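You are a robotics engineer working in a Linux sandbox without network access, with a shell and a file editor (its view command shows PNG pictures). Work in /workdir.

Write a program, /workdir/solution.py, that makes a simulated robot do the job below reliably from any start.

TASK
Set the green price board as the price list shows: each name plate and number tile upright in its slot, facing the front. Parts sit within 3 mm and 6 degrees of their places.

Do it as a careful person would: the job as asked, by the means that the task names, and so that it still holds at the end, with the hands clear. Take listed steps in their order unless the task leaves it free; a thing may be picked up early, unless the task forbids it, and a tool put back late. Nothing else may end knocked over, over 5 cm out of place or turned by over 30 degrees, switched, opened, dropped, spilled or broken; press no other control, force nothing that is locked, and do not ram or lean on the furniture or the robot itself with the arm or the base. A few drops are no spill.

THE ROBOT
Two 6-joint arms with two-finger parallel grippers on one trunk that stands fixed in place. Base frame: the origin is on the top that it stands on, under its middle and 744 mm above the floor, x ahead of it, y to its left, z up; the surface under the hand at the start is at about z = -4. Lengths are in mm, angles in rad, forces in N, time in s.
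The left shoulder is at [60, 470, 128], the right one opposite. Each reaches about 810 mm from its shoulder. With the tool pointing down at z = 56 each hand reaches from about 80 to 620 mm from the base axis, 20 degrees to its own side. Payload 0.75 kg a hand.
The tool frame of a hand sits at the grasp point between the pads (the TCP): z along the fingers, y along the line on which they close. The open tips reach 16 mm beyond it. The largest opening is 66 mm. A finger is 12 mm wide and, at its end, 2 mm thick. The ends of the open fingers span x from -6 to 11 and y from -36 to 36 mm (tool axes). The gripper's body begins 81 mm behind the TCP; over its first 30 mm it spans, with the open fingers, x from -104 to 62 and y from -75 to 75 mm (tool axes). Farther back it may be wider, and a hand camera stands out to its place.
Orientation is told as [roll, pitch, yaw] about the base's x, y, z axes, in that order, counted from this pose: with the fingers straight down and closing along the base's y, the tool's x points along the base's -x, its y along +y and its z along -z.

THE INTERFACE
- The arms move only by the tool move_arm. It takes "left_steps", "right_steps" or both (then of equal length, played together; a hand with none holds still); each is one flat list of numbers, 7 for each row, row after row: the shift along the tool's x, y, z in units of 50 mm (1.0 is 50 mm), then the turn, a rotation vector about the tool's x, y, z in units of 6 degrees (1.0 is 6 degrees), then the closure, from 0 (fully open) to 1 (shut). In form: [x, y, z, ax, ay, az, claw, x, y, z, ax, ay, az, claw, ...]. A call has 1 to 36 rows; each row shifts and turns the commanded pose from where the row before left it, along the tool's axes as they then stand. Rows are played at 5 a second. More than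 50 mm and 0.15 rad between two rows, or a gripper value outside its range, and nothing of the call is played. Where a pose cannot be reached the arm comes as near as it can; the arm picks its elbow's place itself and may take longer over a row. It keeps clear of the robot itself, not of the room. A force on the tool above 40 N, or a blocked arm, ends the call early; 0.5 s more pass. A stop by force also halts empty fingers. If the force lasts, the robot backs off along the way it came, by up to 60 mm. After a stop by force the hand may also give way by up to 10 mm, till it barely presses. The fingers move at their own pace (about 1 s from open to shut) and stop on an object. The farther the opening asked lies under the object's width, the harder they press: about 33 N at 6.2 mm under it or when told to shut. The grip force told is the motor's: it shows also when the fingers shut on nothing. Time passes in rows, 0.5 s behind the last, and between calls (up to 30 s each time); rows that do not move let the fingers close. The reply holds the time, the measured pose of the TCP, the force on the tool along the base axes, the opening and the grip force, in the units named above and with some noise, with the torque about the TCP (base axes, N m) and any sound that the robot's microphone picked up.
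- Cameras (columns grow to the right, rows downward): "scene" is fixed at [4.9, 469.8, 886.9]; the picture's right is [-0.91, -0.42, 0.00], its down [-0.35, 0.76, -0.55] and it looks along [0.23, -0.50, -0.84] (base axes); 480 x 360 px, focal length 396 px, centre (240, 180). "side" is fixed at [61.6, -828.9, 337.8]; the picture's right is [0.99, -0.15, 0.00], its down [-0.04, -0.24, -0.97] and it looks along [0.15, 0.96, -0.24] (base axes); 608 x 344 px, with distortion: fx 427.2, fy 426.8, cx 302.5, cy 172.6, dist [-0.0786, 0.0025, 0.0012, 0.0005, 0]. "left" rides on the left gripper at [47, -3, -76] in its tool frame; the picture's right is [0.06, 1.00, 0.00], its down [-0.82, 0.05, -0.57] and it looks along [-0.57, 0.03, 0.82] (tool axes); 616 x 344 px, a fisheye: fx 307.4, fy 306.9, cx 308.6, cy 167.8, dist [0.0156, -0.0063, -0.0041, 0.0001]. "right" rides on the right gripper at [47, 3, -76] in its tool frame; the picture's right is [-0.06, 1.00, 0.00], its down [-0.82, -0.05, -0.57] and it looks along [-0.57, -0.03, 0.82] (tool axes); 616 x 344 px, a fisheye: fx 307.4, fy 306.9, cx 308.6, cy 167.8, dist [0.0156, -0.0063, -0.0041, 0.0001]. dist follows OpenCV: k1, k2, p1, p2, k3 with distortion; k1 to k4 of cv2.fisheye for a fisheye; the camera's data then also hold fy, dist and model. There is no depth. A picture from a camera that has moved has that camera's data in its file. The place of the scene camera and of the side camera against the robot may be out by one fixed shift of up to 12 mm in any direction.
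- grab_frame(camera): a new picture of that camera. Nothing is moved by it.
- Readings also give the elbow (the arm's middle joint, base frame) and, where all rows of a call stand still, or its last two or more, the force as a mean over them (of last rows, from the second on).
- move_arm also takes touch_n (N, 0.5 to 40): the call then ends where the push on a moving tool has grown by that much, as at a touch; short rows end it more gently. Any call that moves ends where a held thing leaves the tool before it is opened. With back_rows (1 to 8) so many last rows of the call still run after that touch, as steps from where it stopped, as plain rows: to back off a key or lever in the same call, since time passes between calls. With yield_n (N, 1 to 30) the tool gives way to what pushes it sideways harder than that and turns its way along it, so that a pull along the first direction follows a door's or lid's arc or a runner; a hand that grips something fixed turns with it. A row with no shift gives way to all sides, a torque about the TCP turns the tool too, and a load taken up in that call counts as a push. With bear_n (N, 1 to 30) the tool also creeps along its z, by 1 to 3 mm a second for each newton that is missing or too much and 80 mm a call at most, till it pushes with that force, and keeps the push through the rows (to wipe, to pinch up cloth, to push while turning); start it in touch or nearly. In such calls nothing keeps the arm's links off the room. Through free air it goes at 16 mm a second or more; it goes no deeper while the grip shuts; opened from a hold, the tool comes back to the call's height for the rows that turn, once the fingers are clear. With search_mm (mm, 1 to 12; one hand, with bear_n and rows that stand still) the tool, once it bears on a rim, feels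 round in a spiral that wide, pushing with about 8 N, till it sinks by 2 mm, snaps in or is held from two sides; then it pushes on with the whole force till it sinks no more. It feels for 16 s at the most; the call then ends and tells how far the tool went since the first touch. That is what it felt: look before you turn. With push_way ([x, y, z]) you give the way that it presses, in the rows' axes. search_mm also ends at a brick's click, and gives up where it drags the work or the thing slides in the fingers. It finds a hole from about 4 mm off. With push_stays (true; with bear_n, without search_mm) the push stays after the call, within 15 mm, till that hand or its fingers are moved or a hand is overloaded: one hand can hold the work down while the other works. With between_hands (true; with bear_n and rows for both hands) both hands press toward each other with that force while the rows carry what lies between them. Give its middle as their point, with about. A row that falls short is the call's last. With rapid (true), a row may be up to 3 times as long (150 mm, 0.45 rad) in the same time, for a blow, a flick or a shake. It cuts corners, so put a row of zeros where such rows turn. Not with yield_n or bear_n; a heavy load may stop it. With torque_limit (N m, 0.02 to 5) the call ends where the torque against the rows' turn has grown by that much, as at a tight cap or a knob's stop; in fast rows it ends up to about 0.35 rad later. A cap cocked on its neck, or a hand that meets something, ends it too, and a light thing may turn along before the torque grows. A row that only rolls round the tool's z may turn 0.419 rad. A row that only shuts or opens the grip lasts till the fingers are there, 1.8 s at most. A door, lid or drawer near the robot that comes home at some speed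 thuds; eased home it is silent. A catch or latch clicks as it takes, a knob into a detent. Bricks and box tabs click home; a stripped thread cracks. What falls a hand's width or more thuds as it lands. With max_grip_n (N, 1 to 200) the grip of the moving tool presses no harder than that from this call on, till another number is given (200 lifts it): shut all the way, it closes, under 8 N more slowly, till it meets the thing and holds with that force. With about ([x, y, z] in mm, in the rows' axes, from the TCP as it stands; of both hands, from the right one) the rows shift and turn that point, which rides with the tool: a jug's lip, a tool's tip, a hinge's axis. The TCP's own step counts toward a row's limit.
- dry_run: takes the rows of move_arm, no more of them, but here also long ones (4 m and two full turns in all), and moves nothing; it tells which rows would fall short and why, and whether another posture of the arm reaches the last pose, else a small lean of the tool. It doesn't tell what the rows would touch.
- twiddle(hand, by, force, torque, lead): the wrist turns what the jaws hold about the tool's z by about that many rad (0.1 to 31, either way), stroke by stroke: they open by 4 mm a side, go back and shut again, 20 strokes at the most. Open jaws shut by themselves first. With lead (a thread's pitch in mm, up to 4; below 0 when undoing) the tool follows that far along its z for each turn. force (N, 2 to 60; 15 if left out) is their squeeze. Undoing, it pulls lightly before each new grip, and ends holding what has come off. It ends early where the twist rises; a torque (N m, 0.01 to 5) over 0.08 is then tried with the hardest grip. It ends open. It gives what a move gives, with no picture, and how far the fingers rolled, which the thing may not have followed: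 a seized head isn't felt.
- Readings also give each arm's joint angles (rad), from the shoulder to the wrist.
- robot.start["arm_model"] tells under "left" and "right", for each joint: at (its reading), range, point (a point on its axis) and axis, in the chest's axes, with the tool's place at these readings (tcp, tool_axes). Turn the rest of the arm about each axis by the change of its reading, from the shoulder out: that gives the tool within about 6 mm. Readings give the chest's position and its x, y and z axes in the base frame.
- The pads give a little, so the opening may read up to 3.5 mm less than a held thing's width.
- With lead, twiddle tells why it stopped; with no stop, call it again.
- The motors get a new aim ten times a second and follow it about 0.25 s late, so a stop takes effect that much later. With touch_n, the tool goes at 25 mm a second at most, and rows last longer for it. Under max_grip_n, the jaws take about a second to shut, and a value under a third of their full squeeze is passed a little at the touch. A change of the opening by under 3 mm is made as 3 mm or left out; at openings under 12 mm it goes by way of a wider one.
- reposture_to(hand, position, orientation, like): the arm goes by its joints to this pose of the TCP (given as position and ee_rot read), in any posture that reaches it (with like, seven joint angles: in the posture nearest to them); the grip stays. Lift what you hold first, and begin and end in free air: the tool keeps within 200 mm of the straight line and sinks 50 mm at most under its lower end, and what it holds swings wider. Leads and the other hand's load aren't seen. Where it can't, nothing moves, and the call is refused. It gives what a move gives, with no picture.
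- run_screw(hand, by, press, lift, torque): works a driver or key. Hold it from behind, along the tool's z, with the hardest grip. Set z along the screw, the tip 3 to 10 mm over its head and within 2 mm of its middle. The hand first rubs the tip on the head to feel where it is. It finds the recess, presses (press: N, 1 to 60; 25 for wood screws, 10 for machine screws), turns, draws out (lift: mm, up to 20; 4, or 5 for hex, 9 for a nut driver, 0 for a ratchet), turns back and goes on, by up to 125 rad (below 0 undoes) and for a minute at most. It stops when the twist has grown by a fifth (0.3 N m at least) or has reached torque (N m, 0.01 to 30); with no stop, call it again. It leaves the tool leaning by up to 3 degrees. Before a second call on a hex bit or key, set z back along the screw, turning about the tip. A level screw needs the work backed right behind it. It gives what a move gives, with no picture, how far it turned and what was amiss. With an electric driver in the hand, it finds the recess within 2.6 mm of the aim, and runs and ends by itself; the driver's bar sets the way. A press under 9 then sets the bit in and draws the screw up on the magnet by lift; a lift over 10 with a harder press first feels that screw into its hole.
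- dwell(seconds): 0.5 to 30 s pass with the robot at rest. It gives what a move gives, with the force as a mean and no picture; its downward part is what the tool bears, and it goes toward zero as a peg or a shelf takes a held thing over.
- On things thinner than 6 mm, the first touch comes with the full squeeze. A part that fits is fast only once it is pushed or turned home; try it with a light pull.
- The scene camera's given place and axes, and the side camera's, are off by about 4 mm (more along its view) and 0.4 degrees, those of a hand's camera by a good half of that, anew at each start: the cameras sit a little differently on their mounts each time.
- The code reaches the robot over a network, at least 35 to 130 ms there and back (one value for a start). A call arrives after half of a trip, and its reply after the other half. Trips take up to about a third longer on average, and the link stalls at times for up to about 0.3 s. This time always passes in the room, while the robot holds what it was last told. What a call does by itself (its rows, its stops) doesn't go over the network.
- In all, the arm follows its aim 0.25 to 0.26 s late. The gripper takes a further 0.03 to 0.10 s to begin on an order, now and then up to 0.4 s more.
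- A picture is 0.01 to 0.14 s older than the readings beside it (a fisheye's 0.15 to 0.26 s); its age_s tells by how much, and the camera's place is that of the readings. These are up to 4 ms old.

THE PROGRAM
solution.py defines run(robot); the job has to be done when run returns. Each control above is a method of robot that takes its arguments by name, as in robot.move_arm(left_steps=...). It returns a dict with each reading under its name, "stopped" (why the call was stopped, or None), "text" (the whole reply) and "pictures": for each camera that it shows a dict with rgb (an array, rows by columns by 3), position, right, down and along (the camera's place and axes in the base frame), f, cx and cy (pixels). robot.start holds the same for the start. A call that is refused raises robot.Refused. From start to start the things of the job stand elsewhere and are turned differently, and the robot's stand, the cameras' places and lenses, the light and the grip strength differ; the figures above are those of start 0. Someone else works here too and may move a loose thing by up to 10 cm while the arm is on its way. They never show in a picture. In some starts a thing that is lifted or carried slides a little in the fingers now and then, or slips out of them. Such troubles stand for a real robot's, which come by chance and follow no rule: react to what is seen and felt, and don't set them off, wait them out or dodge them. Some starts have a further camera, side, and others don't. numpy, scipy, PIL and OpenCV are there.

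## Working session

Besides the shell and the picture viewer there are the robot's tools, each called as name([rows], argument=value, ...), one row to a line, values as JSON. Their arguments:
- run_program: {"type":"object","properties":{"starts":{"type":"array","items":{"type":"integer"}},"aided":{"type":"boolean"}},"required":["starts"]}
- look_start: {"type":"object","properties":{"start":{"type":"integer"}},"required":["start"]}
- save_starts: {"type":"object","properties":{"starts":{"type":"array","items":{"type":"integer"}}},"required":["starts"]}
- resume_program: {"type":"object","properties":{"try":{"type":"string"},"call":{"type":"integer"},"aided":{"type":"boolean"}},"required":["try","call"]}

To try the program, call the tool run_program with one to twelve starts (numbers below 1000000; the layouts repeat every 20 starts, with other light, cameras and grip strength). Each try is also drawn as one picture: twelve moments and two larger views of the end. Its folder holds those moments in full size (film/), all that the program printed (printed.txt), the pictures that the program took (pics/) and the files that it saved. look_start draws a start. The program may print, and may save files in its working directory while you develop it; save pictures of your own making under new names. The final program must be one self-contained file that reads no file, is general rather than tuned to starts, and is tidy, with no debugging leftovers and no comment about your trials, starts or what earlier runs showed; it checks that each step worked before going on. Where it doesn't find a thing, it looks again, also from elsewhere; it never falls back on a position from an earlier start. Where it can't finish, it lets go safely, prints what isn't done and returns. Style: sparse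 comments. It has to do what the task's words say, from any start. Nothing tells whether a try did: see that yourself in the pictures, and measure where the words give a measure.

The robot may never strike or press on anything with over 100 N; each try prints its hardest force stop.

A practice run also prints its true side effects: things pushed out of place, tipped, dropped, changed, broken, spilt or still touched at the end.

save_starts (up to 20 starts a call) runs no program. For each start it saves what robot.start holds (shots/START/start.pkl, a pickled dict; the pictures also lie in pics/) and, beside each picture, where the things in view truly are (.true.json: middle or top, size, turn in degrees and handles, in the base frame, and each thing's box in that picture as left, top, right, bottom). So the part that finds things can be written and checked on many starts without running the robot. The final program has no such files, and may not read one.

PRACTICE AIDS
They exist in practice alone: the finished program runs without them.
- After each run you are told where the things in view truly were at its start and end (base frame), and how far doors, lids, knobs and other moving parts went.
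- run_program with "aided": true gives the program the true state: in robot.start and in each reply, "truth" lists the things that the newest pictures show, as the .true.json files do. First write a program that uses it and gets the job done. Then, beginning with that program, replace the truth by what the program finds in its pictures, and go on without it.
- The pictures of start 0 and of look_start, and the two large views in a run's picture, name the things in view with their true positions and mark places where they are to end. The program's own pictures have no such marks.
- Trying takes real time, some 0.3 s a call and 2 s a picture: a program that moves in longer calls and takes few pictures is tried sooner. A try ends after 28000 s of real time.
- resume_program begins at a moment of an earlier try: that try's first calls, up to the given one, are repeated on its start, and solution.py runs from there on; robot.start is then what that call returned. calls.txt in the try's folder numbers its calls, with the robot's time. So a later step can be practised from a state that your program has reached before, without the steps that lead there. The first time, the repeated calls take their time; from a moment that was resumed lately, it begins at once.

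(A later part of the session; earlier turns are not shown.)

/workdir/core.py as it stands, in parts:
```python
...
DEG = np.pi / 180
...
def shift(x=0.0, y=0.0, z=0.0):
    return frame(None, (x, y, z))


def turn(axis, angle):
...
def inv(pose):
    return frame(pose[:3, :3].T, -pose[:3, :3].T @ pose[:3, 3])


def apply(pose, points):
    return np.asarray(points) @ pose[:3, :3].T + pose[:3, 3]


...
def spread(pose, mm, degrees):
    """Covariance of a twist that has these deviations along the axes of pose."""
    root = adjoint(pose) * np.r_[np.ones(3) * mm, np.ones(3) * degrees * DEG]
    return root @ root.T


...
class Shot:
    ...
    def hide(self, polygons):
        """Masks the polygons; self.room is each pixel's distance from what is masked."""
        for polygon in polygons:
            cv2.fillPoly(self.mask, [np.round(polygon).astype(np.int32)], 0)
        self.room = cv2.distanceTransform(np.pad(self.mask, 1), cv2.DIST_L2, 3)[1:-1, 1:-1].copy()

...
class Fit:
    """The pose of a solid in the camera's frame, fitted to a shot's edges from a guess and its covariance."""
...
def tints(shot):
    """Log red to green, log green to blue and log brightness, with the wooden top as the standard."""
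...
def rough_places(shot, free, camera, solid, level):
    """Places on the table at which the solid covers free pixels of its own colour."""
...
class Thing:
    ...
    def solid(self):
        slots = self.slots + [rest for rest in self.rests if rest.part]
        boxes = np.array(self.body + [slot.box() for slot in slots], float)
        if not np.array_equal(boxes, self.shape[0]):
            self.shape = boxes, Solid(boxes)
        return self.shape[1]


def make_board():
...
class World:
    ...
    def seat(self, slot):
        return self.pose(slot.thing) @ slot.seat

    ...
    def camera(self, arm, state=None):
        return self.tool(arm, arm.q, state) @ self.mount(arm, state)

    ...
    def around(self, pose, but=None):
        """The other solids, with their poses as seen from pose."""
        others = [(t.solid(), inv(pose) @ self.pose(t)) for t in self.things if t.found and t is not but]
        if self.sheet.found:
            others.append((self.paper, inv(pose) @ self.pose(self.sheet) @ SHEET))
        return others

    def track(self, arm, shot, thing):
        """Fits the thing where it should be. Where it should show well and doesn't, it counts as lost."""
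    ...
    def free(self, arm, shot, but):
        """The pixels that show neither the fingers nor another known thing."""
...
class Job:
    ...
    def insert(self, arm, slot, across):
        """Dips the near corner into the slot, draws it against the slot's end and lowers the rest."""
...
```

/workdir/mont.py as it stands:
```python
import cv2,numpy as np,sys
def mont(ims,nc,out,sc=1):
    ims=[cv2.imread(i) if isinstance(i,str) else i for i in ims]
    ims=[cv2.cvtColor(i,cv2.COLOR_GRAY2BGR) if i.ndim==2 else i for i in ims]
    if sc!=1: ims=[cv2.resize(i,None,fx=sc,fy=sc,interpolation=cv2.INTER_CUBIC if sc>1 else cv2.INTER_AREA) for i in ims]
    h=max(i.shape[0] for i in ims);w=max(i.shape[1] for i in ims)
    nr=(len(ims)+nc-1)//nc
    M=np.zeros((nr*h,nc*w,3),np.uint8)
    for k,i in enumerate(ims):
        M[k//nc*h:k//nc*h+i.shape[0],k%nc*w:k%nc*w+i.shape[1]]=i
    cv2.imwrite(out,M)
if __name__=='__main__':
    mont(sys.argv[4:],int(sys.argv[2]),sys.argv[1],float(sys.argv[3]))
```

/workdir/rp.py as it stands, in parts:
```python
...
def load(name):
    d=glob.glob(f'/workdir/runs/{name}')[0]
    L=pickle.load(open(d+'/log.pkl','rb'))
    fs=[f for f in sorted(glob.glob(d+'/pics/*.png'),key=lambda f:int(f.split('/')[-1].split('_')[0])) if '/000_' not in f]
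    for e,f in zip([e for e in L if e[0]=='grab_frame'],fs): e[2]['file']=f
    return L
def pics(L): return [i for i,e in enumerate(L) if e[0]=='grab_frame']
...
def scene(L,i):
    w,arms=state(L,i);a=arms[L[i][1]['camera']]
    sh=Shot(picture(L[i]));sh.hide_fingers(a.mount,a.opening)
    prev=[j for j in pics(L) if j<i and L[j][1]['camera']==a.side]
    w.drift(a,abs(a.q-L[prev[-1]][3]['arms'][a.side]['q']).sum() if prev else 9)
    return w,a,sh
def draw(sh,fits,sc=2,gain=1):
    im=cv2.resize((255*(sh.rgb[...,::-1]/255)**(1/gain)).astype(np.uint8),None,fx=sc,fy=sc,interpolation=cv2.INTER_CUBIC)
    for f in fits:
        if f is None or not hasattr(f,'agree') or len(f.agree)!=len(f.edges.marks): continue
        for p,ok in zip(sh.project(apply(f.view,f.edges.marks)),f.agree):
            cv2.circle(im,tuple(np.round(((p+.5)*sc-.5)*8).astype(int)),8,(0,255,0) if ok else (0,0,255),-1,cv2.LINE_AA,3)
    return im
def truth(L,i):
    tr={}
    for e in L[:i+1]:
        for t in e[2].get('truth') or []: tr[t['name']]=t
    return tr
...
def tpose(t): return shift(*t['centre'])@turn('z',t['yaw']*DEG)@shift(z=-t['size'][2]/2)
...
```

```bash
cd /workdir && cat src/x6.py src/x8.py build.py; cut -c1-200 src/am.py; cat rp.py loc.py | head -120; cat src/2_vision.py | sed -n 150,414p
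```

```text
def dev_main(job):
    job.prepare()
    job.survey()
    l, r = job.arms
    hand = shift(280, 40, 330) @ turn("x", -90 * DEG) @ DOWN
    l.travel(hand)
    for cam in (hand @ shift(-15, 0, 170) @ turn("x", np.pi), hand @ shift(-20, -220, -70) @ turn("x", -np.pi / 2), hand @ shift(-20, 220, -70) @ turn("x", np.pi / 2), hand @ shift(-20, 170, 70) @ turn("x", 2.3), hand @ shift(-20, -170, 70) @ turn("x", -2.3)):
        poses = [cam @ turn("z", k * np.pi / 2) @ turn("x", -8 * DEG) @ inv(r.mount) for k in range(4)]
        tree = cKDTree(apply(hand, hand_shell(66)))
        poses = [p for p in poses if job.ease(r, [p]) > 0 and p[2, 3] > 250 and tree.query(apply(p, hand_shell(66)))[0].min() > 25]
        if poses:
            p = max(poses, key=lambda p: p[1, 2])
            r.travel(shift(y=-120) @ p)
            r.glide([p])
            r.shoot()
            r.glide([shift(y=-120) @ p])


def dev_main(job):
    job.prepare()
    arm = job.arms[1]
    for gap in (66.0, 0.0):
        arm.set_gap(gap)
        for y, yaw in ((0, 90), (-40, 90), (40, 90), (0, -60), (0, 0)):
            ok = [x for x in range(150, 70, -5) if arm.reaches([arm.station(250, 100, 200, -yaw), shift(x, y, 55) @ turn("z", yaw * DEG) @ DOWN])]
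            print(gap, y, yaw, min(ok, default=None), end="; ")
    print(LOG[-1][2]["text"][:400])
import glob,sys
core=''.join(open(f).read() for f in sorted(glob.glob('/workdir/src/[0-9]*.py'))).rstrip()+'\n'
open('/workdir/core.py','w').write(core)
if len(sys.argv)>1:
    extra='' if sys.argv[1]=='final' else open('/workdir/src/dev.py').read()+''.join(open(f).read() for f in sys.argv[2:])
    open('/workdir/solution.py','w').write(core+extra)

ARM_MODEL = {"left": {"at": [1.06709, 0.4393, 0.0, 0.80652, 0.0, 1.91061, 1.0664], "range": [[-3.05433, 3.05433], [-1.81514, 1.22173], [0.0, 0.0], [0.03491, 3.10669], [-3.05433, 3.05433], [-1.8326, 2.
"""Replay helpers: L=load('005_start0'); w,a,sh=scene(L,i)"""
import pickle,glob,sys,cv2,numpy as np
from core import *
import core
from mont import mont
np.set_printoptions(suppress=True,precision=2,linewidth=170)
class R: Refused=KeyError
def load(name):
    d=glob.glob(f'/workdir/runs/{name}')[0]
    L=pickle.load(open(d+'/log.pkl','rb'))
    fs=[f for f in sorted(glob.glob(d+'/pics/*.png'),key=lambda f:int(f.split('/')[-1].split('_')[0])) if '/000_' not in f]
    for e,f in zip([e for e in L if e[0]=='grab_frame'],fs): e[2]['file']=f
    return L
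def pics(L): return [i for i,e in enumerate(L) if e[0]=='grab_frame']
def picture(e):
    p=dict(e[2]['pictures'][e[1]['camera']]);p['rgb']=cv2.imread(e[2]['file'])[...,::-1];return p
def state(L,i):
    st=L[i][3];w=World();w.state=st['x'].copy();w.doubt=None if st['P'] is None else st['P'].copy()
    for t in w.things+[w.sheet]:
        if t.name in st['cells']: w.cells[t]=st['cells'][t.name];t.found=True
        for s,f in zip(t.slots+t.rests,st['filled'].get(t.name,[])): s.part=Part(f) if f else None
    r=R();r.start=L[0][2];arms={}
    for h,d in st['arms'].items():
        a=Arm(r,h,w);a.__dict__.update(d);a.part=Part(d['part']) if d['part'] else None;arms[h]=a
    return w,arms
def scene(L,i):
    w,arms=state(L,i);a=arms[L[i][1]['camera']]
    sh=Shot(picture(L[i]));sh.hide_fingers(a.mount,a.opening)
    prev=[j for j in pics(L) if j<i and L[j][1]['camera']==a.side]
    w.drift(a,abs(a.q-L[prev[-1]][3]['arms'][a.side]['q']).sum() if prev else 9)
    return w,a,sh
def draw(sh,fits,sc=2,gain=1):
    im=cv2.resize((255*(sh.rgb[...,::-1]/255)**(1/gain)).astype(np.uint8),None,fx=sc,fy=sc,interpolation=cv2.INTER_CUBIC)
    for f in fits:
        if f is None or not hasattr(f,'agree') or len(f.agree)!=len(f.edges.marks): continue
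        for p,ok in zip(sh.project(apply(f.view,f.edges.marks)),f.agree):
            cv2.circle(im,tuple(np.round(((p+.5)*sc-.5)*8).astype(int)),8,(0,255,0) if ok else (0,0,255),-1,cv2.LINE_AA,3)
    return im
def truth(L,i):
    tr={}
    for e in L[:i+1]:
        for t in e[2].get('truth') or []: tr[t['name']]=t
    return tr
def rawfit(w,a,sh,t):
    view,jac=w.expect(a,t);return Fit(sh,t.solid(),view,2*jac@w.doubt@jac.T,w.around(w.pose(t),t))
def tpose(t): return shift(*t['centre'])@turn('z',t['yaw']*DEG)@shift(z=-t['size'][2]/2)
def nearest(L,i,c):
    tr=[t for t in L[i][2]['truth'] if t['name'].endswith((' tile','name plate'))]
    return min(tr,key=lambda t:np.linalg.norm(np.array(t['centre'])-c)) if tr else None
from dr import *
import time
def wire(im,sh,view,wd,off=(0,0),sc=1):
    c=corners([-wd/2,wd/2],[-3,3],[0,52])
    for i in range(8):
        for b in(1,2,4):
            if not i&b:
                uv=sh.project(apply(view,np.linspace(c[i],c[i|b],8)))
                cv2.polylines(im,[np.round(((uv-off+.5)*sc-.5)*8).astype(np.int32)],False,(255,0,255),1,cv2.LINE_AA,3)
def panel(tr,P,wd,c):
    u=np.round(tr.shot.project(apply(inv(tr.camera),c)));off=u-[99.5,84.5]
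    a=cv2.getRectSubPix(tr.shot.rgb[...,::-1].astype(np.uint8),(200,170),tuple(map(float,u)))
    b=cv2.getRectSubPix((128+45*tr.odds).astype(np.uint8),(200,170),tuple(map(float,u)))
    wire(a,tr.shot,inv(tr.camera)@P,wd,off);return [a,b]
def traces(L,ii):
    T=[]
    for i in ii:
        w,a,sh=scene(L,i)
        for th in w.things: w.track(a,sh,th);th.found=True
        T.append(Trace(w,a,sh))
    return w,T
if __name__=='__main__':
    D=[d for run in RUNS for d in drops(run)];ims=[]
    for k in map(int,sys.argv[1:]) if sys.argv[1:] else range(len(D)):
        run,L,ii,wd,spot,t=D[k];t0=time.time()
        w,T=traces(L,ii);t1=time.time()
        P,s=locate(w,T,Part(wd),spot,130);c=apply(P,[0,0,26])
        G=tpose(truth(L,ii[-1])['price board'])@inv(w.pose(w.board))
        print(k,run[-2:],wd,f's{s:.1f}',t and (apply(G,c)-t['centre']).round(1),round(np.degrees(np.arccos(abs(P[2,2])))),t and t['tilt'],t and round((np.degrees(np.arctan2(*(G@P)[1::-1,0]))-t['yaw']+90)%180-90),f'{t1-t0:.0f}+{time.time()-t1:.0f}s')
        for tr in T: ims+=panel(tr,P,wd,np.array(t['centre']) if t else spot)
    mont(ims[:56],8,'v/m.png')
        near[(near > np.maximum(a, b).min(2)) | (near < 0)] = np.inf
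        at = np.arange(len(rays)), near.argmin(1)
        return near[at], np.where(np.isfinite(near[at]), 2 * self.material[at[1]] + (entries[at].argmax(1) == 2), 0)


def first_hits(solids, rays):
    """Distance and shade of the nearest of the (solid, view) pairs along each ray."""
    far, shade = map(np.array, zip(*(solid.cast(view, rays) for solid, view in solids)))
    return far.min(0), shade[far.argmin(0), np.arange(len(rays))]


class Edges:
    """The edge points of a solid that should show in a shot, among other (solid, relative pose) pairs."""

    def __init__(self, shot, solid, view, others=()):
        solids = [(solid, view)] + [(other, view @ pose) for other, pose in others]
        points = apply(view, solid.points)
        index = np.flatnonzero(shot.sample(shot.room, shot.project(points)[None])[0] > 6)
        index = index[first_hits(solids, points[index])[0] > 0.997]
        uv, normal, scale = shot.normals(points[index], view[:3, :3].T[solid.axis[index]])
        shade = [first_hits(solids, shot.rays(uv + k * normal))[1] for k in (2.5, 0.15, -0.15, -2.5)]
        contrast = np.log((SHADES[shade[0]] + 25) / (SHADES[shade[3]] + 25))
        # Wood may lie in shadow, so against anything about as bright only its hue counts.
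        light = contrast.mean(1, keepdims=True)
        by_hue = (np.minimum(shade[0], shade[3]) == 0)[:, None] & (abs(light) < 0.5)
        strength = np.linalg.norm(np.where(by_hue, contrast, light / 1.7), axis=1)
        keep = (strength > 0.45) & (shade[0] == shade[1]) & (shade[2] == shade[3])
        contrast = np.where(by_hue, 2 * unit(contrast - light), unit(contrast))
        self.index, self.normal, self.contrast = index[keep], normal[keep], contrast[keep]
        self.weight = np.minimum(1, scale[keep] * solid.pitch / 4)
        self.marks = solid.marks[self.index]
        bevel = (solid.material[solid.owner[self.index]] == HOLE) * shot.focal[0] / np.linalg.norm(points[self.index], axis=1)
        self.slack = np.hypot(1.5, 1.3 * bevel)
        self.uv = shot.project(apply(view, self.marks))


class Fit:
    """The pose of a solid in the camera's frame, fitted to a shot's edges from a guess and its covariance."""

    def __init__(self, shot, solid, guess, doubt, others=(), least=30):
        self.shot, self.solid, self.others, self.least = shot, solid, others, least
        self.view, self.quality, self.support, self.info = guess, 0.0, 0.0, np.zeros((6, 6))
        if self.search(doubt) and self.search(doubt / 6):
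            self.refine(guess, np.linalg.inv(doubt))

    def look(self):
        self.edges = Edges(self.shot, self.solid, self.view, self.others)
        return len(self.edges.index) >= self.least

    def search(self, doubt):
        if not self.look():
            return False
        e = self.edges
        some = RANDOM.permutation(len(e.index))[:400]
        root = np.linalg.cholesky(doubt)
        jac = self.shot.jacobian(apply(self.view, e.marks[some]), e.normal[some]) @ root
        scatter = np.percentile(np.linalg.norm(jac, axis=1), 70)
        reach = int(np.clip(3 * scatter, 8, 70))
        slopes = np.clip(self.shot.slopes(e.uv[some], e.normal[some], e.contrast[some], reach) / 0.2, -0.3, 1)
        weight = e.weight[some] / e.weight[some].sum()
        tries = np.vstack([np.zeros(6), RANDOM.normal(size=(1500, 6))])
        for blur in np.geomspace(max(scatter / 3, 1.5), 1, 5):
            soft = ndimage.maximum_filter1d(slopes, 2 * int(blur) - 1, axis=1)
            soft = ndimage.gaussian_filter1d(soft, 0.7 * blur, axis=1)
            soft[:, [0, -1]] = 0
            at = np.clip(np.rint(tries @ jac.T).astype(int) + reach, 0, 2 * reach)
            best = tries[np.argsort(0.003 * (tries ** 2).sum(1) - soft[np.arange(len(jac)), at] @ weight)[:50]]
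            stride = np.linalg.cholesky(np.linalg.inv(jac.T @ jac / len(jac) / (0.4 * blur) ** 2 + 4 * np.eye(6)))
            tries = np.vstack([best, np.repeat(best, 29, axis=0) + RANDOM.normal(size=(1450, 6)) @ stride.T])
        self.view = twist(root @ best[0]) @ self.view
        return True

    def refine(self, guess, prior):
        for reach in (6, 4, 4):
            if not self.look():
                return
            e = self.edges
            off, ok = strongest(self.shot.slopes(e.uv, e.normal, e.contrast, reach))
            target = e.uv + off[:, None] * e.normal
            for k in range(6):
                points = apply(self.view, e.marks)
                jac = self.shot.jacobian(points, e.normal)
                miss = ((target - self.shot.project(points)) * e.normal).sum(1)
                weight = e.weight * ok / (1 + (miss / max(0.9, reach / (2 + k))) ** 2) ** 2
                self.info = jac.T * weight @ jac
                pull = jac.T @ (weight * miss) - prior @ untwist(self.view @ inv(guess))
                self.view = twist(np.linalg.solve(self.info + prior, pull)) @ self.view
        self.agree = ok & (abs(miss) < e.slack)
        self.support = e.weight @ self.agree
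        # Long edges say nothing about a shift along them, so the cross edges are judged apart.
        long = self.solid.axis[e.index] == 0
        self.quality = min((e.weight @ (self.agree & group) + 6) / (e.weight @ group + 8) for group in (long, ~long))


def cross_lines(shots, uv):
    """Along a strip sampled every quarter pixel: how clearly a line crosses it in all the shots, and its redness."""
    strengths, hues = [], []
    for shot in shots:
        line = shot.sample(shot.linear, uv).mean(0) + 0.002
        level = ndimage.gaussian_filter1d(line, 14, 0) + 0.01
        slope, bend = (4 ** order * ndimage.gaussian_filter1d(line, 4, 0, order, truncate=6) / level for order in (1, 2))
        strengths.append(np.maximum(np.hypot(slope.mean(1), 2.5 * slope.std(1)), -2 * bend.mean(1)))
        hues.append(ndimage.gaussian_filter1d(np.log(line[:, 0] / line[:, 1]), 4))
    inside = ndimage.minimum_filter1d((uv[0, :, 1] > 0) & (uv[0, :, 1] < len(shots[0].rgb) - 1), 25)
    return inside * (0.9 * np.min(strengths, 0) + 0.1 * np.max(strengths, 0)), np.min(hues, 0)


def edge_on(shots, view, width, pivot, sunk=0.0):
    """How a part that is seen edge on has moved from its view, within its own plane.

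    Its outline has three bends: the near foot, which may be hidden once it is sunk in a slot, and both ends of
    the top. Returns the move, whether it is more than the error of the view, and whether the bends were seen.
    """
    eye, focal = inv(view)[:3, 3] * [1, 0, 1], shots[0].focal[0]
    near = np.sign(eye[0])
    bends = np.array([(1, 0, sunk), (1, 0, TALL), (-1, 0, TALL)]) * [near * width / 2, 1, 1]

    def slid(x, z, angle):
        return shift(x, 0, z) @ shift(*pivot) @ turn("y", angle * DEG) @ shift(*-pivot)

    def bearings(points):
        return np.arctan2(near * (eye - points)[:, 0], (eye - points)[:, 2]) * focal

    expected, outline = bearings(bends), np.linspace(bends[:-1], bends[1:], 20, axis=1).reshape(-1, 3)
    sweep = np.arange(expected.min() - 120, expected.max() + 120, 0.25)
    far = np.interp(sweep, np.minimum.accumulate(bearings(outline)[::-1])[::-1], np.linalg.norm(outline - eye, axis=1))
    spine = eye - far[:, None] * np.c_[near * np.sin(sweep / focal), 0 * sweep, np.cos(sweep / focal)]
    strip = shots[0].project(apply(view, spine + corners([0], np.linspace(-1.5, 1.5, 11), [0])[:, None]))
    strength, hue = cross_lines(shots, strip)
    green = np.cumsum(hue < np.percentile(hue[(sweep > expected[1]) & (sweep < expected[2])], 70) - 0.4)
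    peaks = (strength > 0.045) & (strength == ndimage.maximum_filter1d(strength, 29))
    places, worth = sweep[peaks], 7 * np.tanh((strength[peaks] - 0.035) / 0.1)

    best = None
    options = [[-1, *[k for k in np.argsort(abs(places - at))[:6] if abs(places[k] - at) < 100]] for at in expected]
    for moved, *choice in itertools.product((False, True), *options):
        seen = np.array(choice) >= 0
        chosen = np.array(choice)[seen]
        if (np.diff(chosen) > 0).all() and not (moved and sunk and seen[0]):
            move, sigma = np.zeros(3), (3.0, 6.0, 9.0) if moved else (0.9, 0.9, 0.8)
            for _ in range(1 + 2 * moved):
                at, *nudged = (bearings(apply(slid(*(move + step) * sigma), bends)) for step in 0.01 * np.eye(4, 3, -1))
                jac = 100 * (nudged - at).T
                step = np.linalg.solve(jac[seen].T @ jac[seen] + 0.4 * np.eye(3),
                                       jac[seen].T @ (places[chosen] - at[seen]) - 0.4 * move)
                move, at = move + step, at + jac @ step
            span = at[int(sunk > 0):2].min() + 2, at[2] - 2
            within = (places > span[0]) & (places < span[1]) & (abs(places - at[1]) > 4)
            cost = (move @ move + ((places[chosen] - at[seen]) ** 2).sum() / 0.4) / 2 + 4.5 * moved
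            cost += worth[within].sum() - worth[chosen].sum() + 0.2 * np.ptp(np.interp(span, sweep, green))
            if best is None or cost < best[0]:
                near_seen = seen[:2].any() if at[0] > at[1] - 8 else seen[int(sunk > 0):2].all()
                best = cost, slid(*move * sigma), moved, near_seen and seen[2]
    return best[1:]


def tints(shot):
    """Log red to green, log green to blue and log brightness, with the wooden top as the standard."""
    logs = np.log(cv2.GaussianBlur(shot.rgb, (0, 0), 1.2) + 4)
    warm, yellow, light = logs[..., 0] - logs[..., 1], logs[..., 1] - logs[..., 2], logs[..., 1]
    wood = (shot.room > 0) & (warm > 0.1) & (warm < 0.45) & (yellow > 0.22) & (light > 4.4)
    top = [np.median(v[wood]) for v in (warm, yellow, light)] if wood.sum() > 2000 else (0.23, 0.34, 5.1)
    return warm - top[0] + 0.23, yellow - top[1] + 0.34, light - top[2]


def stands(places, level):
    """Rotations (to multiply row vectors with) and origins of places (x, y, yaw) on the table."""
    turns = Rotation.from_euler("z", places[:, 2:]).as_matrix().transpose(0, 2, 1)
    return turns, np.c_[places[:, :2], np.full(len(places), level)][:, None]


def climb(score, tries, count, strides):
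    """The best places (x, y, yaw), well apart, by a random search about the tries."""
    for stride in (*strides, 0.0):
        best = []
        for place in tries[np.argsort(-score(tries))]:
            if all(np.hypot(*(place - other)[:2]) > 45 or np.cos(place[2] - other[2]) < 0.85 for other in best):
                best.append(place)
                if len(best) == count:
                    break
        tries = np.repeat(best, 100, axis=0)
        tries = np.vstack([best, tries + RANDOM.normal(size=tries.shape) * [16, 16, 0.16] * stride])
    return best


def ground(shot, camera, uv, height):
    """Where the pixels' rays come down to the height, and whether that is over the table."""
    rays = shot.rays(uv) @ camera[:3, :3].T
    spots = camera[:2, 3] + rays[:, :2] * ((height - camera[2, 3]) / np.minimum(rays[:, 2], -1e-3))[:, None]
    return spots, (spots[:, 0] > 0) & (spots[:, 0] < 850) & (abs(spots[:, 1]) < 580)


def rough_places(shot, free, camera, solid, level):
    """Places on the table at which the solid covers free pixels of its own colour."""
    warm, yellow, light = tints(shot)
    material = solid.material[0]
    if material == GREEN:
        odds = np.where(warm < -0.12, 1.0, np.where(light < -1.1, 0.0, -1.0))
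    else:
        odds = np.where((warm > -0.12) & (warm + yellow < 0.36) & (light > -1.35), light < -0.12, -1.0)
    odds = (odds * free).astype(np.float32)
    uv = np.argwhere(cv2.blur(odds, (9, 9)) > 0.5)[:, ::-1]
    spots, on_table = ground(shot, camera, uv, level + solid.high[:, 2].max() / 2)
    spots = spots[on_table]
    if len(spots) < 300:
        return []
    size = solid.high - solid.low
    faces = [(box, axis, end) for box in range(len(size)) for axis in range(3) for end in (0, 1)]
    areas = np.array([np.prod(size[box]) / size[box, axis] * (axis < 2 or end) * (solid.material[box] == material)
                      for box, axis, end in faces])
    box, axis, end = np.array(faces)[RANDOM.choice(len(faces), 300, p=areas / areas.sum())].T
    share = RANDOM.random((len(box), 3))
    share[np.arange(len(box)), axis] = end
    points, normals = solid.low[box] + share * size[box], np.eye(3)[axis] * (2 * end - 1)[:, None]
    probe = (points + 0.5 * normals)[:, None]
    outer = ~((probe > solid.low) & (probe < solid.high)).all(2).any(1)

    def cover(tries):
        turns, origins = stands(tries, level)
        sight = points[outer] @ turns + origins - camera[:3, 3]
        area = np.maximum(0, -(sight * (normals[outer] @ turns)).sum(2)) / np.linalg.norm(sight, axis=2) ** 3
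        return (area * shot.sample(odds, shot.project(sight @ camera[:3, :3]))).sum(1)

    tries = np.c_[spots[RANDOM.integers(len(spots), size=2500)] + RANDOM.normal(0, 30, (2500, 2)),
                  RANDOM.uniform(-np.pi, np.pi, 2500)]
    return climb(cover, tries, 8, (1.0, 0.6, 0.3))


# The price list: its sheet on the easel, its lines from the bottom up, and the middles of "$" and the digits.
SHEET = shift(y=-100) @ turn("x", -30 * DEG)
LINES, FIGURES = (52.7, 132.5, 212.3), (65, 96, 144, 175)


def find_sheet(shot, free, camera, level):
    """The place of the price list, known by its red prices under a green heading."""
    warm = tints(shot)[0]
    tint = (np.clip((warm - 0.3) / 0.5, 0, 1) - np.clip(-(warm + 0.03) / 0.25, 0, 1)) * free
    tint = cv2.GaussianBlur(tint.astype(np.float32), (0, 0), 2)
    figures = corners(FIGURES, [0], LINES)
    points = np.vstack([corners(np.arange(30, 208, 7), [0], np.arange(18, 250, 8)),
                        corners(np.arange(-200, 201, 25), [0], np.arange(250, 325, 7))])
    points += RANDOM.uniform(-3, 3, points.shape) * [1, 0, 1]
    inside = (abs(points[:, None] - figures) < [13.5, 1, 19.5]).all(2)
    pattern = 0.6 * inside.any(1) - 0.6 * (abs(points[:, 2] - 285) < 22)

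    def seen(tries):
        turns, origins = stands(tries, level)
        return shot.sample(tint, shot.project(apply(inv(camera), apply(SHEET, points) @ turns + origins)))

    uv = np.argwhere(tint > 0.3)[:, ::-1]
    if len(uv) < 200:
        return None
    guess = apply(SHEET, figures)[RANDOM.integers(len(figures), size=3000)]
    spots, on_table = ground(shot, camera, uv[RANDOM.integers(len(uv), size=3000)], level + guess[:, 2])
    if on_table.sum() < 100:
        return None
    yaws = np.arctan2(*(spots - camera[:2, 3]).T[::-1]) - np.pi / 2 + RANDOM.uniform(-1, 1, 3000)
    tries = np.c_[spots - Rotation.from_euler("z", yaws[:, None]).apply(guess)[:, :2], yaws][on_table]
    place = climb(lambda t: -((seen(t) - pattern) ** 2).sum(1), tries, 4, (0.8, 0.5, 0.3, 0.2, 0.1, 0.05))[0]
    found = seen(place[None])[0]
    if (found @ inside > 0.2 * inside.sum(0)).sum() >= 10 and abs(found[pattern == 0]).mean() < 0.1:
        return place
    return None
```

```bash
cd /workdir && cat > /tmp/d69.py <<'E'
import sys; sys.path.insert(0,'/workdir')
from rp import *
L=load('031_start69'); ims=[]
for i in [j for j in pics(L) if 399<=j<=436]:
    w,a,sh=scene(L,i); t=w.plates
    w.track(a,sh,w.board)
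    cam=w.camera(a); fits=[]
    tr=truth(L,i).get('plate holder')
    for x,y,yaw in rough_places(sh,w.free(a,sh,t),cam,t.solid(),w.level):
        stand=shift(x,y,w.level)@turn('z',yaw)
        f=Fit(sh,t.solid(),inv(cam)@stand,spread(inv(cam)@stand,(14,14,4),np.array([.7,.7,7])),w.around(stand,t))
        s=cam@f.view
        fits.append((round(f.quality,2),round(f.support),s[:2,3].round(),round(np.degrees(np.arctan2(s[1,0],s[0,0]))),(round(x),round(y),round(yaw/DEG)),f))
    fits.sort(key=lambda e:-e[0])
    print(i,tr and (tr['centre'],tr['yaw']),[e[:5] for e in fits[:2]])
    if tr:
        stand=tpose(tr); f=Fit(sh,t.solid(),inv(cam)@stand,spread(inv(cam)@stand,(6,6,4),np.array([.7,.7,3])),w.around(stand,t)); print('   from truth',f.quality,f.support)
        ims.append(draw(sh,[f],1))
mont(ims[:9],3,'v/m.png')
E
python3 /tmp/d69.py
```

```text
400 ([312.0, 407.0, 16.0], -74.0) [(np.float64(0.66), 328, array([307., 406.]), -73, (298, 395, -69)), (np.float64(0.66), 328, array([307., 406.]), -73, (341, 418, -78))]
   from truth 0.6585697412726261 327.82358187157115
402 ([312.0, 407.0, 16.0], -74.0) [(np.float64(0.53), 279, array([308., 407.]), -73, (303, 411, -80)), (np.float64(0.33), 98, array([319., 399.]), 15, (307, 406, 11))]
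   from truth 0.5325238021848892 278.9088003130215
404 ([312.0, 407.0, 16.0], -74.0) [(np.float64(0.22), 54, array([ 47., 437.]), -88, (48, 445, -79)), (np.float64(0.17), 45, array([ 79., 447.]), 180, (77, 446, -175))]
   from truth 0.4889458530595691 239.54346895929368
406 ([312.0, 407.0, 16.0], -74.0) [(np.float64(0.52), 176, array([310., 408.]), -73, (326, 418, -82)), (np.float64(0.29), 143, array([312., 398.]), 106, (322, 414, 97))]
   from truth 0.5231715031446966 176.41739040647548
410 ([312.0, 407.0, 16.0], -74.0) [(np.float64(0.3), 45, array([330., 411.]), 100, (343, 413, 98)), (np.float64(0.29), 58, array([312., 427.]), -166, (309, 427, 183))]
   from truth 0.6597255257212675 145.83618781721228
425 ([319.0, 409.0, 16.0], -70.0) [(np.float64(0.6), 280, array([314., 408.]), -70, (315, 407, -76)), (np.float64(0.51), 167, array([356., 420.]), -70, (357, 425, -92))]
   from truth 0.6006634150368069 279.5617250843344
427 ([319.0, 409.0, 16.0], -70.0) [(np.float64(0.48), 162, array([360., 425.]), 110, (360, 412, 102)), (np.float64(0.35), 157, array([302., 389.]), 19, (320, 402, 18))]
   from truth 0.5174363202977653 292.2620947300614
429 ([319.0, 409.0, 16.0], -70.0) [(np.float64(0.38), 133, array([357., 423.]), 110, (351, 425, 121)), (np.float64(0.27), 64, array([ 70., 467.]), -135, (78, 453, -141))]
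   from truth 0.4511275162623141 242.13782605799332
431 ([319.0, 409.0, 16.0], -70.0) [(np.float64(0.5), 124, array([361., 422.]), -70, (356, 423, -55)), (np.float64(0.46), 135, array([322., 405.]), -70, (326, 401, -88))]
   from truth 0.43433118953619587 132.49772970703754
435 ([319.0, 409.0, 16.0], -70.0) [(np.float64(0.37), 91, array([305., 423.]), 110, (298, 424, 131)), (np.float64(0.35), 142, array([366., 433.]), 110, (373, 418, 97))]
   from truth 0.44814739049205954 255.46378343751374
```

View /workdir/v/m.png

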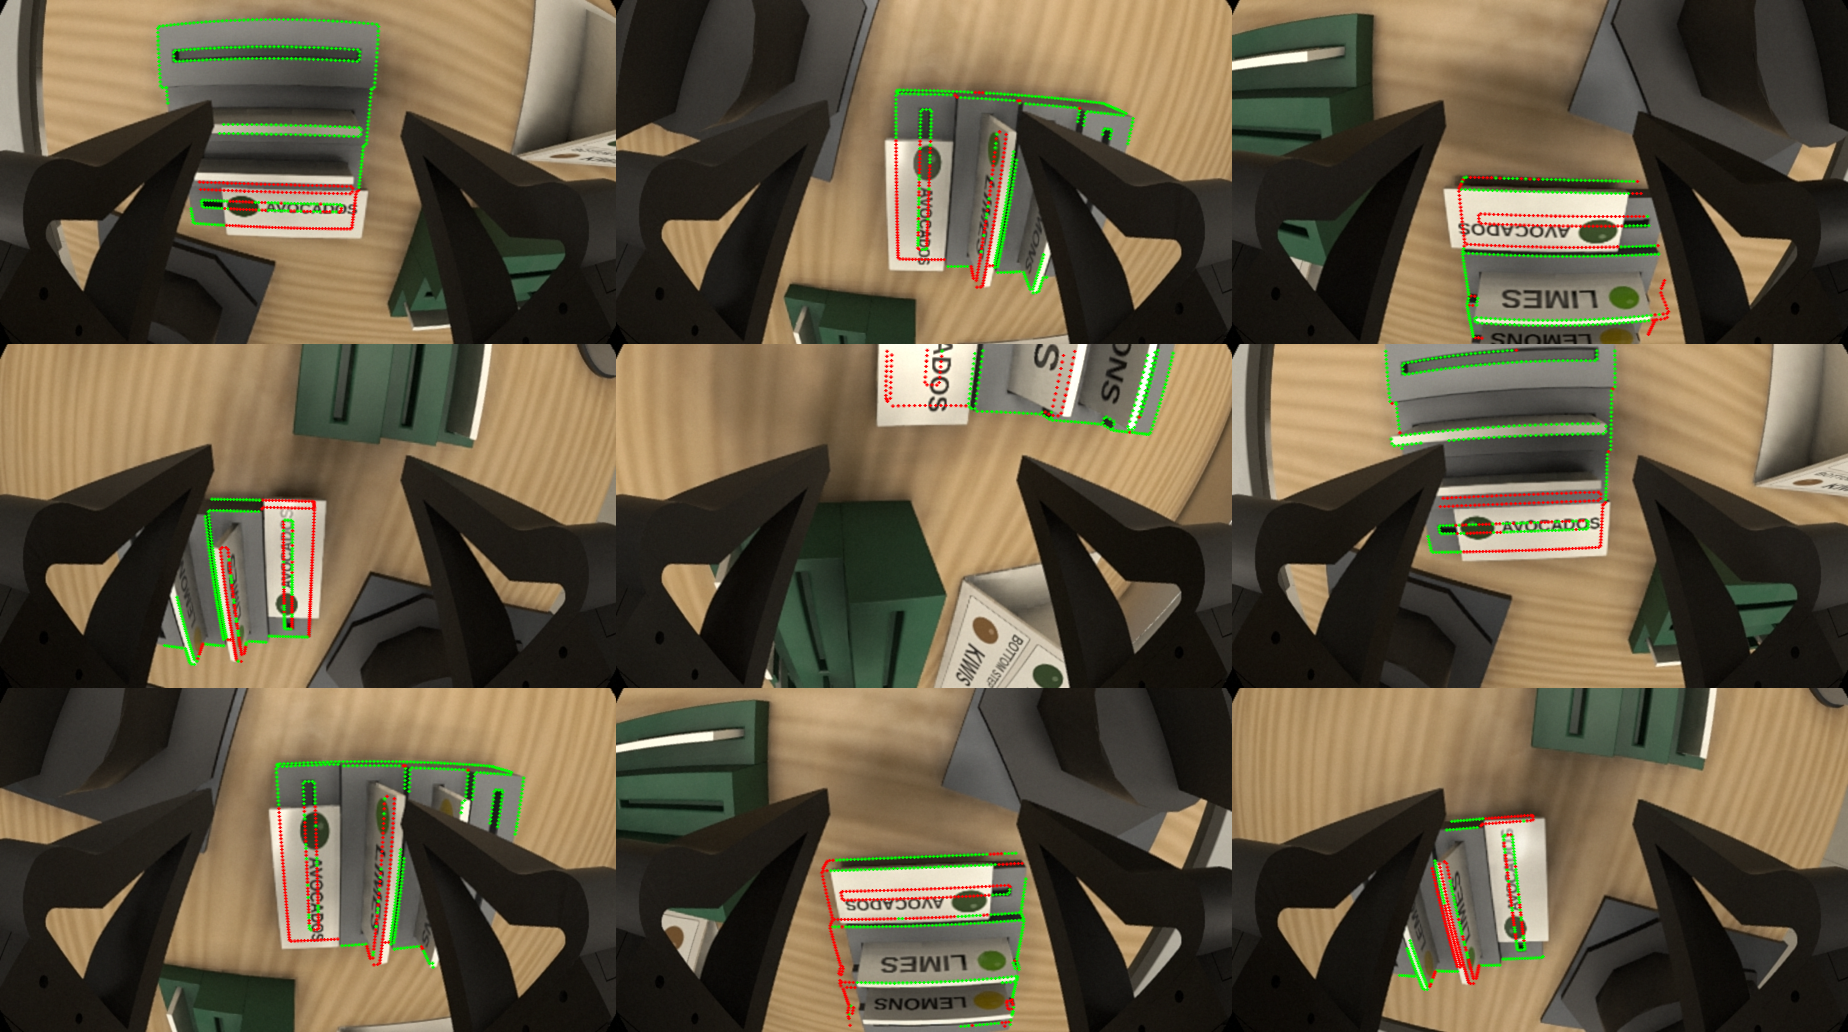

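```bash
cd /workdir && python3 - <<'E'
from rp import *
L=load('031_start69')
last=None
for i in pics(L):
    if i>340:
        tr={t['name']:t for t in L[i][2].get('truth') or []}
        s=[(n[:6],tr[n]['centre'],tr[n].get('tilt'),tr[n]['yaw']) for n in ('lime name plate','avocado name plate','plate holder') if n in tr]
        if s!=last and len(s)==3: print(i,s); last=s
E
sed -n 700,900p runs/031_start69/notes.txt | grep "R \|TROUBLE\|force" | cut -c1-200 | head -30; tail -5 runs/031_start69/notes.txt | cut -c1-200
```

```text
346 [('lime n', [290.0, 401.0, 35.0], 0, -74.0), ('avocad', [246.0, 388.0, 25.0], 0, -74.0), ('plate ', [312.0, 407.0, 16.0], 0, -74.0)]
359 [('lime n', [293.0, 402.0, 35.0], 9, -74.0), ('avocad', [260.0, 381.0, 20.0], 74, -74.0), ('plate ', [312.0, 407.0, 16.0], 0, -74.0)]
379 [('lime n', [293.0, 402.0, 35.0], 9, -74.0), ('avocad', [257.0, 377.0, 19.0], 76, -74.0), ('plate ', [312.0, 407.0, 16.0], 0, -74.0)]
400 [('lime n', [293.0, 402.0, 35.0], 9, -74.0), ('avocad', [248.0, 365.0, 13.0], 90, -74.0), ('plate ', [312.0, 407.0, 16.0], 0, -74.0)]
425 [('lime n', [301.0, 402.0, 35.0], 9, -70.0), ('avocad', [258.0, 368.0, 13.0], 90, -70.0), ('plate ', [319.0, 409.0, 16.0], 0, -70.0)]
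460 [('lime n', [319.0, 409.0, 35.0], 9, -71.0), ('avocad', [273.0, 374.0, 13.0], 90, -70.0), ('plate ', [338.0, 415.0, 16.0], 0, -71.0)]
493 [('lime n', [320.0, 409.0, 35.0], 9, -71.0), ('avocad', [276.0, 375.0, 13.0], 90, -71.0), ('plate ', [338.0, 415.0, 16.0], 0, -71.0)]
517 [('lime n', [321.0, 409.0, 35.0], 0, -72.0), ('avocad', [282.0, 375.0, 13.0], 90, -72.0), ('plate ', [344.0, 416.0, 16.0], 0, -72.0)]
542 [('lime n', [331.0, 413.0, 35.0], 9, -74.0), ('avocad', [231.0, 358.0, -5.0], 90, -76.0), ('plate ', [350.0, 418.0, 16.0], 0, -74.0)]
[548] R locate 3.4 [230.5 352.2  17.8] tilt 104 yaw -77 up[ 0.   1.  -0.2] true avocado name [  0.5   5.8 -22.8] tilt 90 yaw -76.0
[548] way_round R [ 0.  -2.6 -0.  -0.3] False
[562] creep R miss [-0.3 -0.2 -1. ] F[-0.7  0.3  2.4]
[564] drag R True to [222.7 307.9  17.8]
[572] R locate 3.7 [227.4 343.1  17. ] tilt 75 yaw 100 up[-0.   1.   0.3] true avocado name [  3.6  14.9 -22. ] tilt 90 yaw -76.0
[572] way_round R [ 0.  -1.9 -0.  -1.5] True
[572] picks R 0 
[585] creep R miss [-0.3  0.  -0.5] F[ 0.7 -0.2  2.1]
[587] drag R True to [220.6 324.3  17. ]
[596] attempt TROUBLE advance [4] the plate holder has moved
[596] R END False [224.3 148.3  62.5] tilt 0 yaw -78 up[0. 0. 1.] true kiwi name pl [-45.3  -7.3 -32.5] tilt 0 yaw -78.0
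[596] track left price board q0.97 s275 [242.4  64.2 -77.8] z-7.5
[596] track left plate holder -
[596] discover left plate holder q0.84 s213 [346.3 416.8 -74.4] z-7.5
[596] attempt TROUBLE advance [4] the plate holder has moved
[596] R END False [224.3 148.3  62.5] tilt 0 yaw -78 up[0. 0. 1.] true kiwi name pl [-45.3  -7.3 -32.5] tilt 0 yaw -78.0
```

```bash
cd /workdir && cat > /tmp/tl.py <<'E'
import sys; sys.path.insert(0,'/workdir')
from rp import *
import collections
H=collections.Counter()
for d in sorted(glob.glob('runs/02[4-9]*')+glob.glob('runs/03[01]*')):
    try: L=pickle.load(open(d+'/log.pkl','rb'))
    except Exception: continue
    tr=truth(L,len(L)-1)
    if 'price board' not in tr: continue
    B=tpose(tr['price board']); b=make_board(); res={}
    for e in L:
        T={t['name']:t for t in e[2].get('truth') or []}
        if 'price board' in T: B=tpose(T['price board'])
        for t in e[2].get('truth') or []:
            if t['name'].endswith((' tile','name plate')):
                p=apply(inv(B),np.array(t['centre'],float))
                for k,s in enumerate(b.slots):
                    o=p-s.seat[:3,3]-[0,0,26]
                    if np.linalg.norm(o)<8: res[k]=(t['tilt'],o.round(1))
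    for k,(t,o) in res.items():
        H[t]+=1
        if t>1 or np.linalg.norm(o)>2: print(d,k,t,o)
print(H)
E
python3 /tmp/tl.py
```

```text
runs/024_start45 3 0 [0.7 2.  0. ]
runs/026_start202 11 0 [ 1. -2.  0.]
Counter({0: 448})
```

```bash
cd /workdir && sed -n 1,112p src/2_vision.py
```

```text
# ---------------------------------------------------------------- pictures

WOOD, GREEN, HOLE, GREY, WHITE = range(5)
# Typical colour of an upright and of a level face of each material.
SHADES = np.array([(215, 170, 120), (215, 170, 120), (22, 42, 26), (60, 105, 75), (20, 30, 22), (20, 30, 22),
                   (65, 60, 58), (110, 108, 112), (120, 110, 98), (240, 232, 215)], float)
# Outline of a shut finger as its camera sees it: inner edge, tip, back, knuckle.
FINGER = np.array([(-34.0, 9.0, -74.4), (-24.66, 6.35, -49.05), (-1.4, -0.23, 14.15), (8.83, 0.01, 15.21),
                   (17.84, 24.61, -34.68), (26.5, 25.3, -46.2), (26.9, 26.5, -52.0), (24.4, 27.0, -57.4),
                   (18.6, 27.9, -59.9), (3.0, 28.0, -72.0)])
RANDOM = np.random.default_rng(0)


class Shot:
    """A picture of a hand's fisheye camera."""

    def __init__(self, picture):
        self.rgb = np.asarray(picture["rgb"], np.float32)
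        self.linear = ((self.rgb + 8) / 255) ** 2.2
        self.focal = np.array([picture["f"], picture.get("fy", picture["f"])])
        self.centre = np.array([picture["cx"], picture["cy"]]) - 0.5
        self.bend = np.r_[np.array(picture["dist"], float)[::-1], 1.0]
        axes = np.column_stack([picture["right"], picture["down"], picture["along"]])
        self.told_pose = frame(Rotation.from_matrix(axes).as_matrix(), picture["position"])
        v, u = np.indices(self.rgb.shape[:2])
        self.mask = (np.hypot(u - self.centre[0], v - self.centre[1]) < 1.07 * self.focal[0]).astype(np.uint8)
        self.hide([])
        self.far, self.any_background = np.full_like(self.room, 2000), False

    def project(self, points):
        r = np.hypot(points[..., 0], points[..., 1]) + 1e-9
        angle = np.minimum(np.arctan2(r, points[..., 2]), 1.5)
        return points[..., :2] * (angle * np.polyval(self.bend, angle ** 2) / r)[..., None] * self.focal + self.centre

    def rays(self, uv):
        xy = (uv - self.centre) / self.focal
        angle = r = np.linalg.norm(xy, axis=-1, keepdims=True) + 1e-9
        for _ in range(4):
            angle = r / np.polyval(self.bend, angle ** 2)
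        return np.concatenate([xy / r * np.sin(angle), np.cos(angle)], -1)

    @staticmethod
    def sample(image, uv):
        return cv2.remap(image, uv.astype(np.float32), None, cv2.INTER_LINEAR)

    def hide(self, polygons):
        """Masks the polygons; self.room is each pixel's distance from what is masked."""
        for polygon in polygons:
            cv2.fillPoly(self.mask, [np.round(polygon).astype(np.int32)], 0)
        self.room = cv2.distanceTransform(np.pad(self.mask, 1), cv2.DIST_L2, 3)[1:-1, 1:-1].copy()

    def shows(self, points):
        uv = self.project(points)
        return (self.sample(self.room, uv) > 3) & (np.linalg.norm(points, axis=-1) < self.sample(self.far, uv) + 2)

    def hull(self, view, box):
        """The polygon that a box (x0, x1, y0, y1, z0, z1) covers."""
        points = corners(*(np.linspace(box[k], box[k + 1], 5) for k in (0, 2, 4)))
        return cv2.convexHull(np.round(self.project(apply(view, points))).astype(np.int32))[:, 0]

    def hide_fingers(self, mount, opening):
        outline = np.linspace(FINGER[:-1], FINGER[1:], 6, axis=1).reshape(-1, 3) + [0, opening / 2, 0]
        sides = [self.project(apply(inv(mount), outline * [1, s, 1])) for s in (-1, 1)]
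        self.hide([np.vstack([uv, uv[[-1, 0]] + [0, 999]]) for uv in sides])

    def normals(self, points, ways):
        """Pixels of edge points, the edges' normals there and their pixels per mm."""
        uv = self.project(points)
        along = (self.project(points + 0.1 * ways) - uv) * 10
        return uv, unit(along)[:, ::-1] * [1, -1], np.linalg.norm(along, axis=1)

    def jacobian(self, points, normal):
        uv = self.project(points)
        move = np.stack([((self.project(points + 0.01 * e) - uv) * normal).sum(1) * 100 for e in np.eye(3)], 1)
        return np.hstack([move, np.cross(points, move)])

    def slopes(self, uv, normal, contrast, reach):
        """Relative change of colour towards contrast, at each pixel along the normals."""
        grid = uv[:, None] + np.arange(-reach - 3, reach + 4.0)[:, None] * normal[:, None]
        along = (normal[:, ::-1] * [1, -1])[:, None]
        line = sum(self.sample(self.linear, grid + k * along) for k in (-1.5, 0, 1.5))
        level = ndimage.gaussian_filter1d(line, 7.0, axis=1, mode="reflect") * 2.2 + 1e-3
        slope = ndimage.gaussian_filter1d(line, 1.0, axis=1, order=1, mode="nearest") / level
        change = np.linalg.norm(slope, axis=2) if self.any_background else (slope * contrast[:, None]).sum(2)
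        return (change * (self.sample(self.room, grid) > 3.5))[:, 3:-3]


def strongest(slopes, floor=0.04):
    """Offset of the best edge in each row, and whether there is one."""
    reach = slopes.shape[1] // 2
    offsets = np.arange(1 - reach, reach)
    a, b, c = slopes[:, :-2], slopes[:, 1:-1], slopes[:, 2:]
    peak = (b > a) & (b >= c) & (b > floor) & (a * c != 0)
    score = peak * np.minimum(b, 0.25) * np.exp(-2.0 * (offsets / reach) ** 2)
    at = np.arange(len(slopes)), score.argmax(1)
    a, b, c = a[at], b[at], c[at]
    return offsets[at[1]] + np.clip(0.5 * (a - c) / (a - 2 * b + c - 1e-9), -1, 1), score[at] > 0


def fit_mount(told, shots):
    """The camera's pose on its hand, from the fingers' outlines in (shot, opening) pairs."""
    spans = [(1, 0.05, 0.95, 24), (2, 0.25, 0.75, 6), (3, 0.12, 0.82, 18)]
    points = np.vstack([FINGER[k] + np.linspace(a, b, n)[:, None] * (FINGER[k + 1] - FINGER[k]) for k, a, b, n in spans])
    ways = np.vstack([np.tile(unit(FINGER[k + 1] - FINGER[k]), (n, 1)) for k, _, _, n in spans])
    prior = 0.3 * np.linalg.inv(spread(np.eye(4), 1.8, 0.17))
    mount = told
    for reach in (28, 20, 14, 9, 6, 4):
        found = []
        for (shot, opening), side in itertools.product(shots, (-1, 1)):
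            seen = apply(inv(mount), (points + [0, opening / 2, 0]) * [1, side, 1])
            uv, normal, _ = shot.normals(seen, side * ways * [1, side, 1] @ mount[:3, :3])
            slopes = shot.slopes(uv, normal, np.full((len(uv), 3), 0.58), reach)
```

```bash
cd /workdir && cat > /tmp/d69.py <<'E'
import sys; sys.path.insert(0,'/workdir')
from rp import *
import copy
def without_white(shot):
    warm, yellow, light = tints(shot)
    white = ((warm + yellow < 0.36) & (light > 0.05)).astype(np.uint8)
    white = cv2.morphologyEx(white, cv2.MORPH_CLOSE, np.ones((5, 5)))
    outlines = cv2.findContours(white, cv2.RETR_EXTERNAL, cv2.CHAIN_APPROX_SIMPLE)[0]
    broad = cv2.morphologyEx(cv2.fillPoly(white, outlines, 1), cv2.MORPH_OPEN, np.ones((21, 21)))
    rest = copy.copy(shot)
    rest.mask = shot.mask * (1 - broad)
    rest.hide([])
    return rest
L=load('031_start69'); ims=[]
for i in [j for j in pics(L) if 399<=j<=436]:
    w,a,sh=scene(L,i); t=w.plates
    w.track(a,sh,w.board)
    sh=without_white(sh)
    cam=w.camera(a); fits=[]
    tr=truth(L,i).get('plate holder')
    for x,y,yaw in rough_places(sh,w.free(a,sh,t),cam,t.solid(),w.level):
        stand=shift(x,y,w.level)@turn('z',yaw)
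        f=Fit(sh,t.solid(),inv(cam)@stand,spread(inv(cam)@stand,(14,14,4),np.array([.7,.7,7])),w.around(stand,t))
        s=cam@f.view
        fits.append((float(round(f.quality,2)),round(f.support),s[:2,3].round(),round(np.degrees(np.arctan2(s[1,0],s[0,0]))),f))
    fits.sort(key=lambda e:-e[0])
    print(i,tr and (tr['centre'],tr['yaw']),[e[:4] for e in fits[:2]])
    if tr:
        stand=tpose(tr); f=Fit(sh,t.solid(),inv(cam)@stand,spread(inv(cam)@stand,(6,6,4),np.array([.7,.7,3])),w.around(stand,t)); print('   from truth',f.quality,f.support)
        im=draw(sh,[f],1); im[sh.mask==0]//=2; ims.append(im)
mont(ims[:6],3,'v/m.png')
E
python3 /tmp/d69.py
```

```text
400 ([312.0, 407.0, 16.0], -74.0) [(0.92, 289, array([307., 407.]), -73), (0.29, 208, array([310., 403.]), 107)]
   from truth 0.918731237060495 289.44723048697153
402 ([312.0, 407.0, 16.0], -74.0) [(0.65, 253, array([308., 407.]), -73), (0.35, 139, array([310., 408.]), 107)]
   from truth 0.6500467813418392 253.35076961191604
404 ([312.0, 407.0, 16.0], -74.0) [(0.28, 60, array([ 80., 481.]), -135), (0.19, 57, array([ 45., 447.]), -135)]
   from truth 0.4741889287929432 81.00486156221577
406 ([312.0, 407.0, 16.0], -74.0) [(0.65, 150, array([309., 407.]), -74), (0.5, 90, array([357., 416.]), 107)]
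   from truth 0.6509656272236444 150.28751690268368
410 ([312.0, 407.0, 16.0], -74.0) [(0.94, 130, array([307., 407.]), -73), (0.38, 42, array([322., 411.]), 100)]
   from truth 0.9414048663385399 130.63634261447322
425 ([319.0, 409.0, 16.0], -70.0) [(0.79, 234, array([315., 408.]), -70), (0.79, 234, array([315., 408.]), -70)]
   from truth 0.7967522906983475 234.72736761322068
427 ([319.0, 409.0, 16.0], -70.0) [(0.68, 273, array([315., 409.]), -69), (0.55, 152, array([316., 409.]), 109)]
   from truth 0.6759959056844222 273.16300743251884
429 ([319.0, 409.0, 16.0], -70.0) [(0.22, 56, array([ 47., 433.]), -89), (0.13, 31, array([ 56., 467.]), -115)]
   from truth 0.6731314993732375 189.22910602118407
431 ([319.0, 409.0, 16.0], -70.0) [(0.47, 101, array([322., 410.]), -70), (0.41, 76, array([365., 421.]), 110)]
   from truth 0.46031157023051245 100.57925614083865
435 ([319.0, 409.0, 16.0], -70.0) [(0.27, 104, array([361., 422.]), 110), (0.23, 92, array([343., 472.]), 110)]
   from truth 0.6549092508489691 159.25006802478813
```

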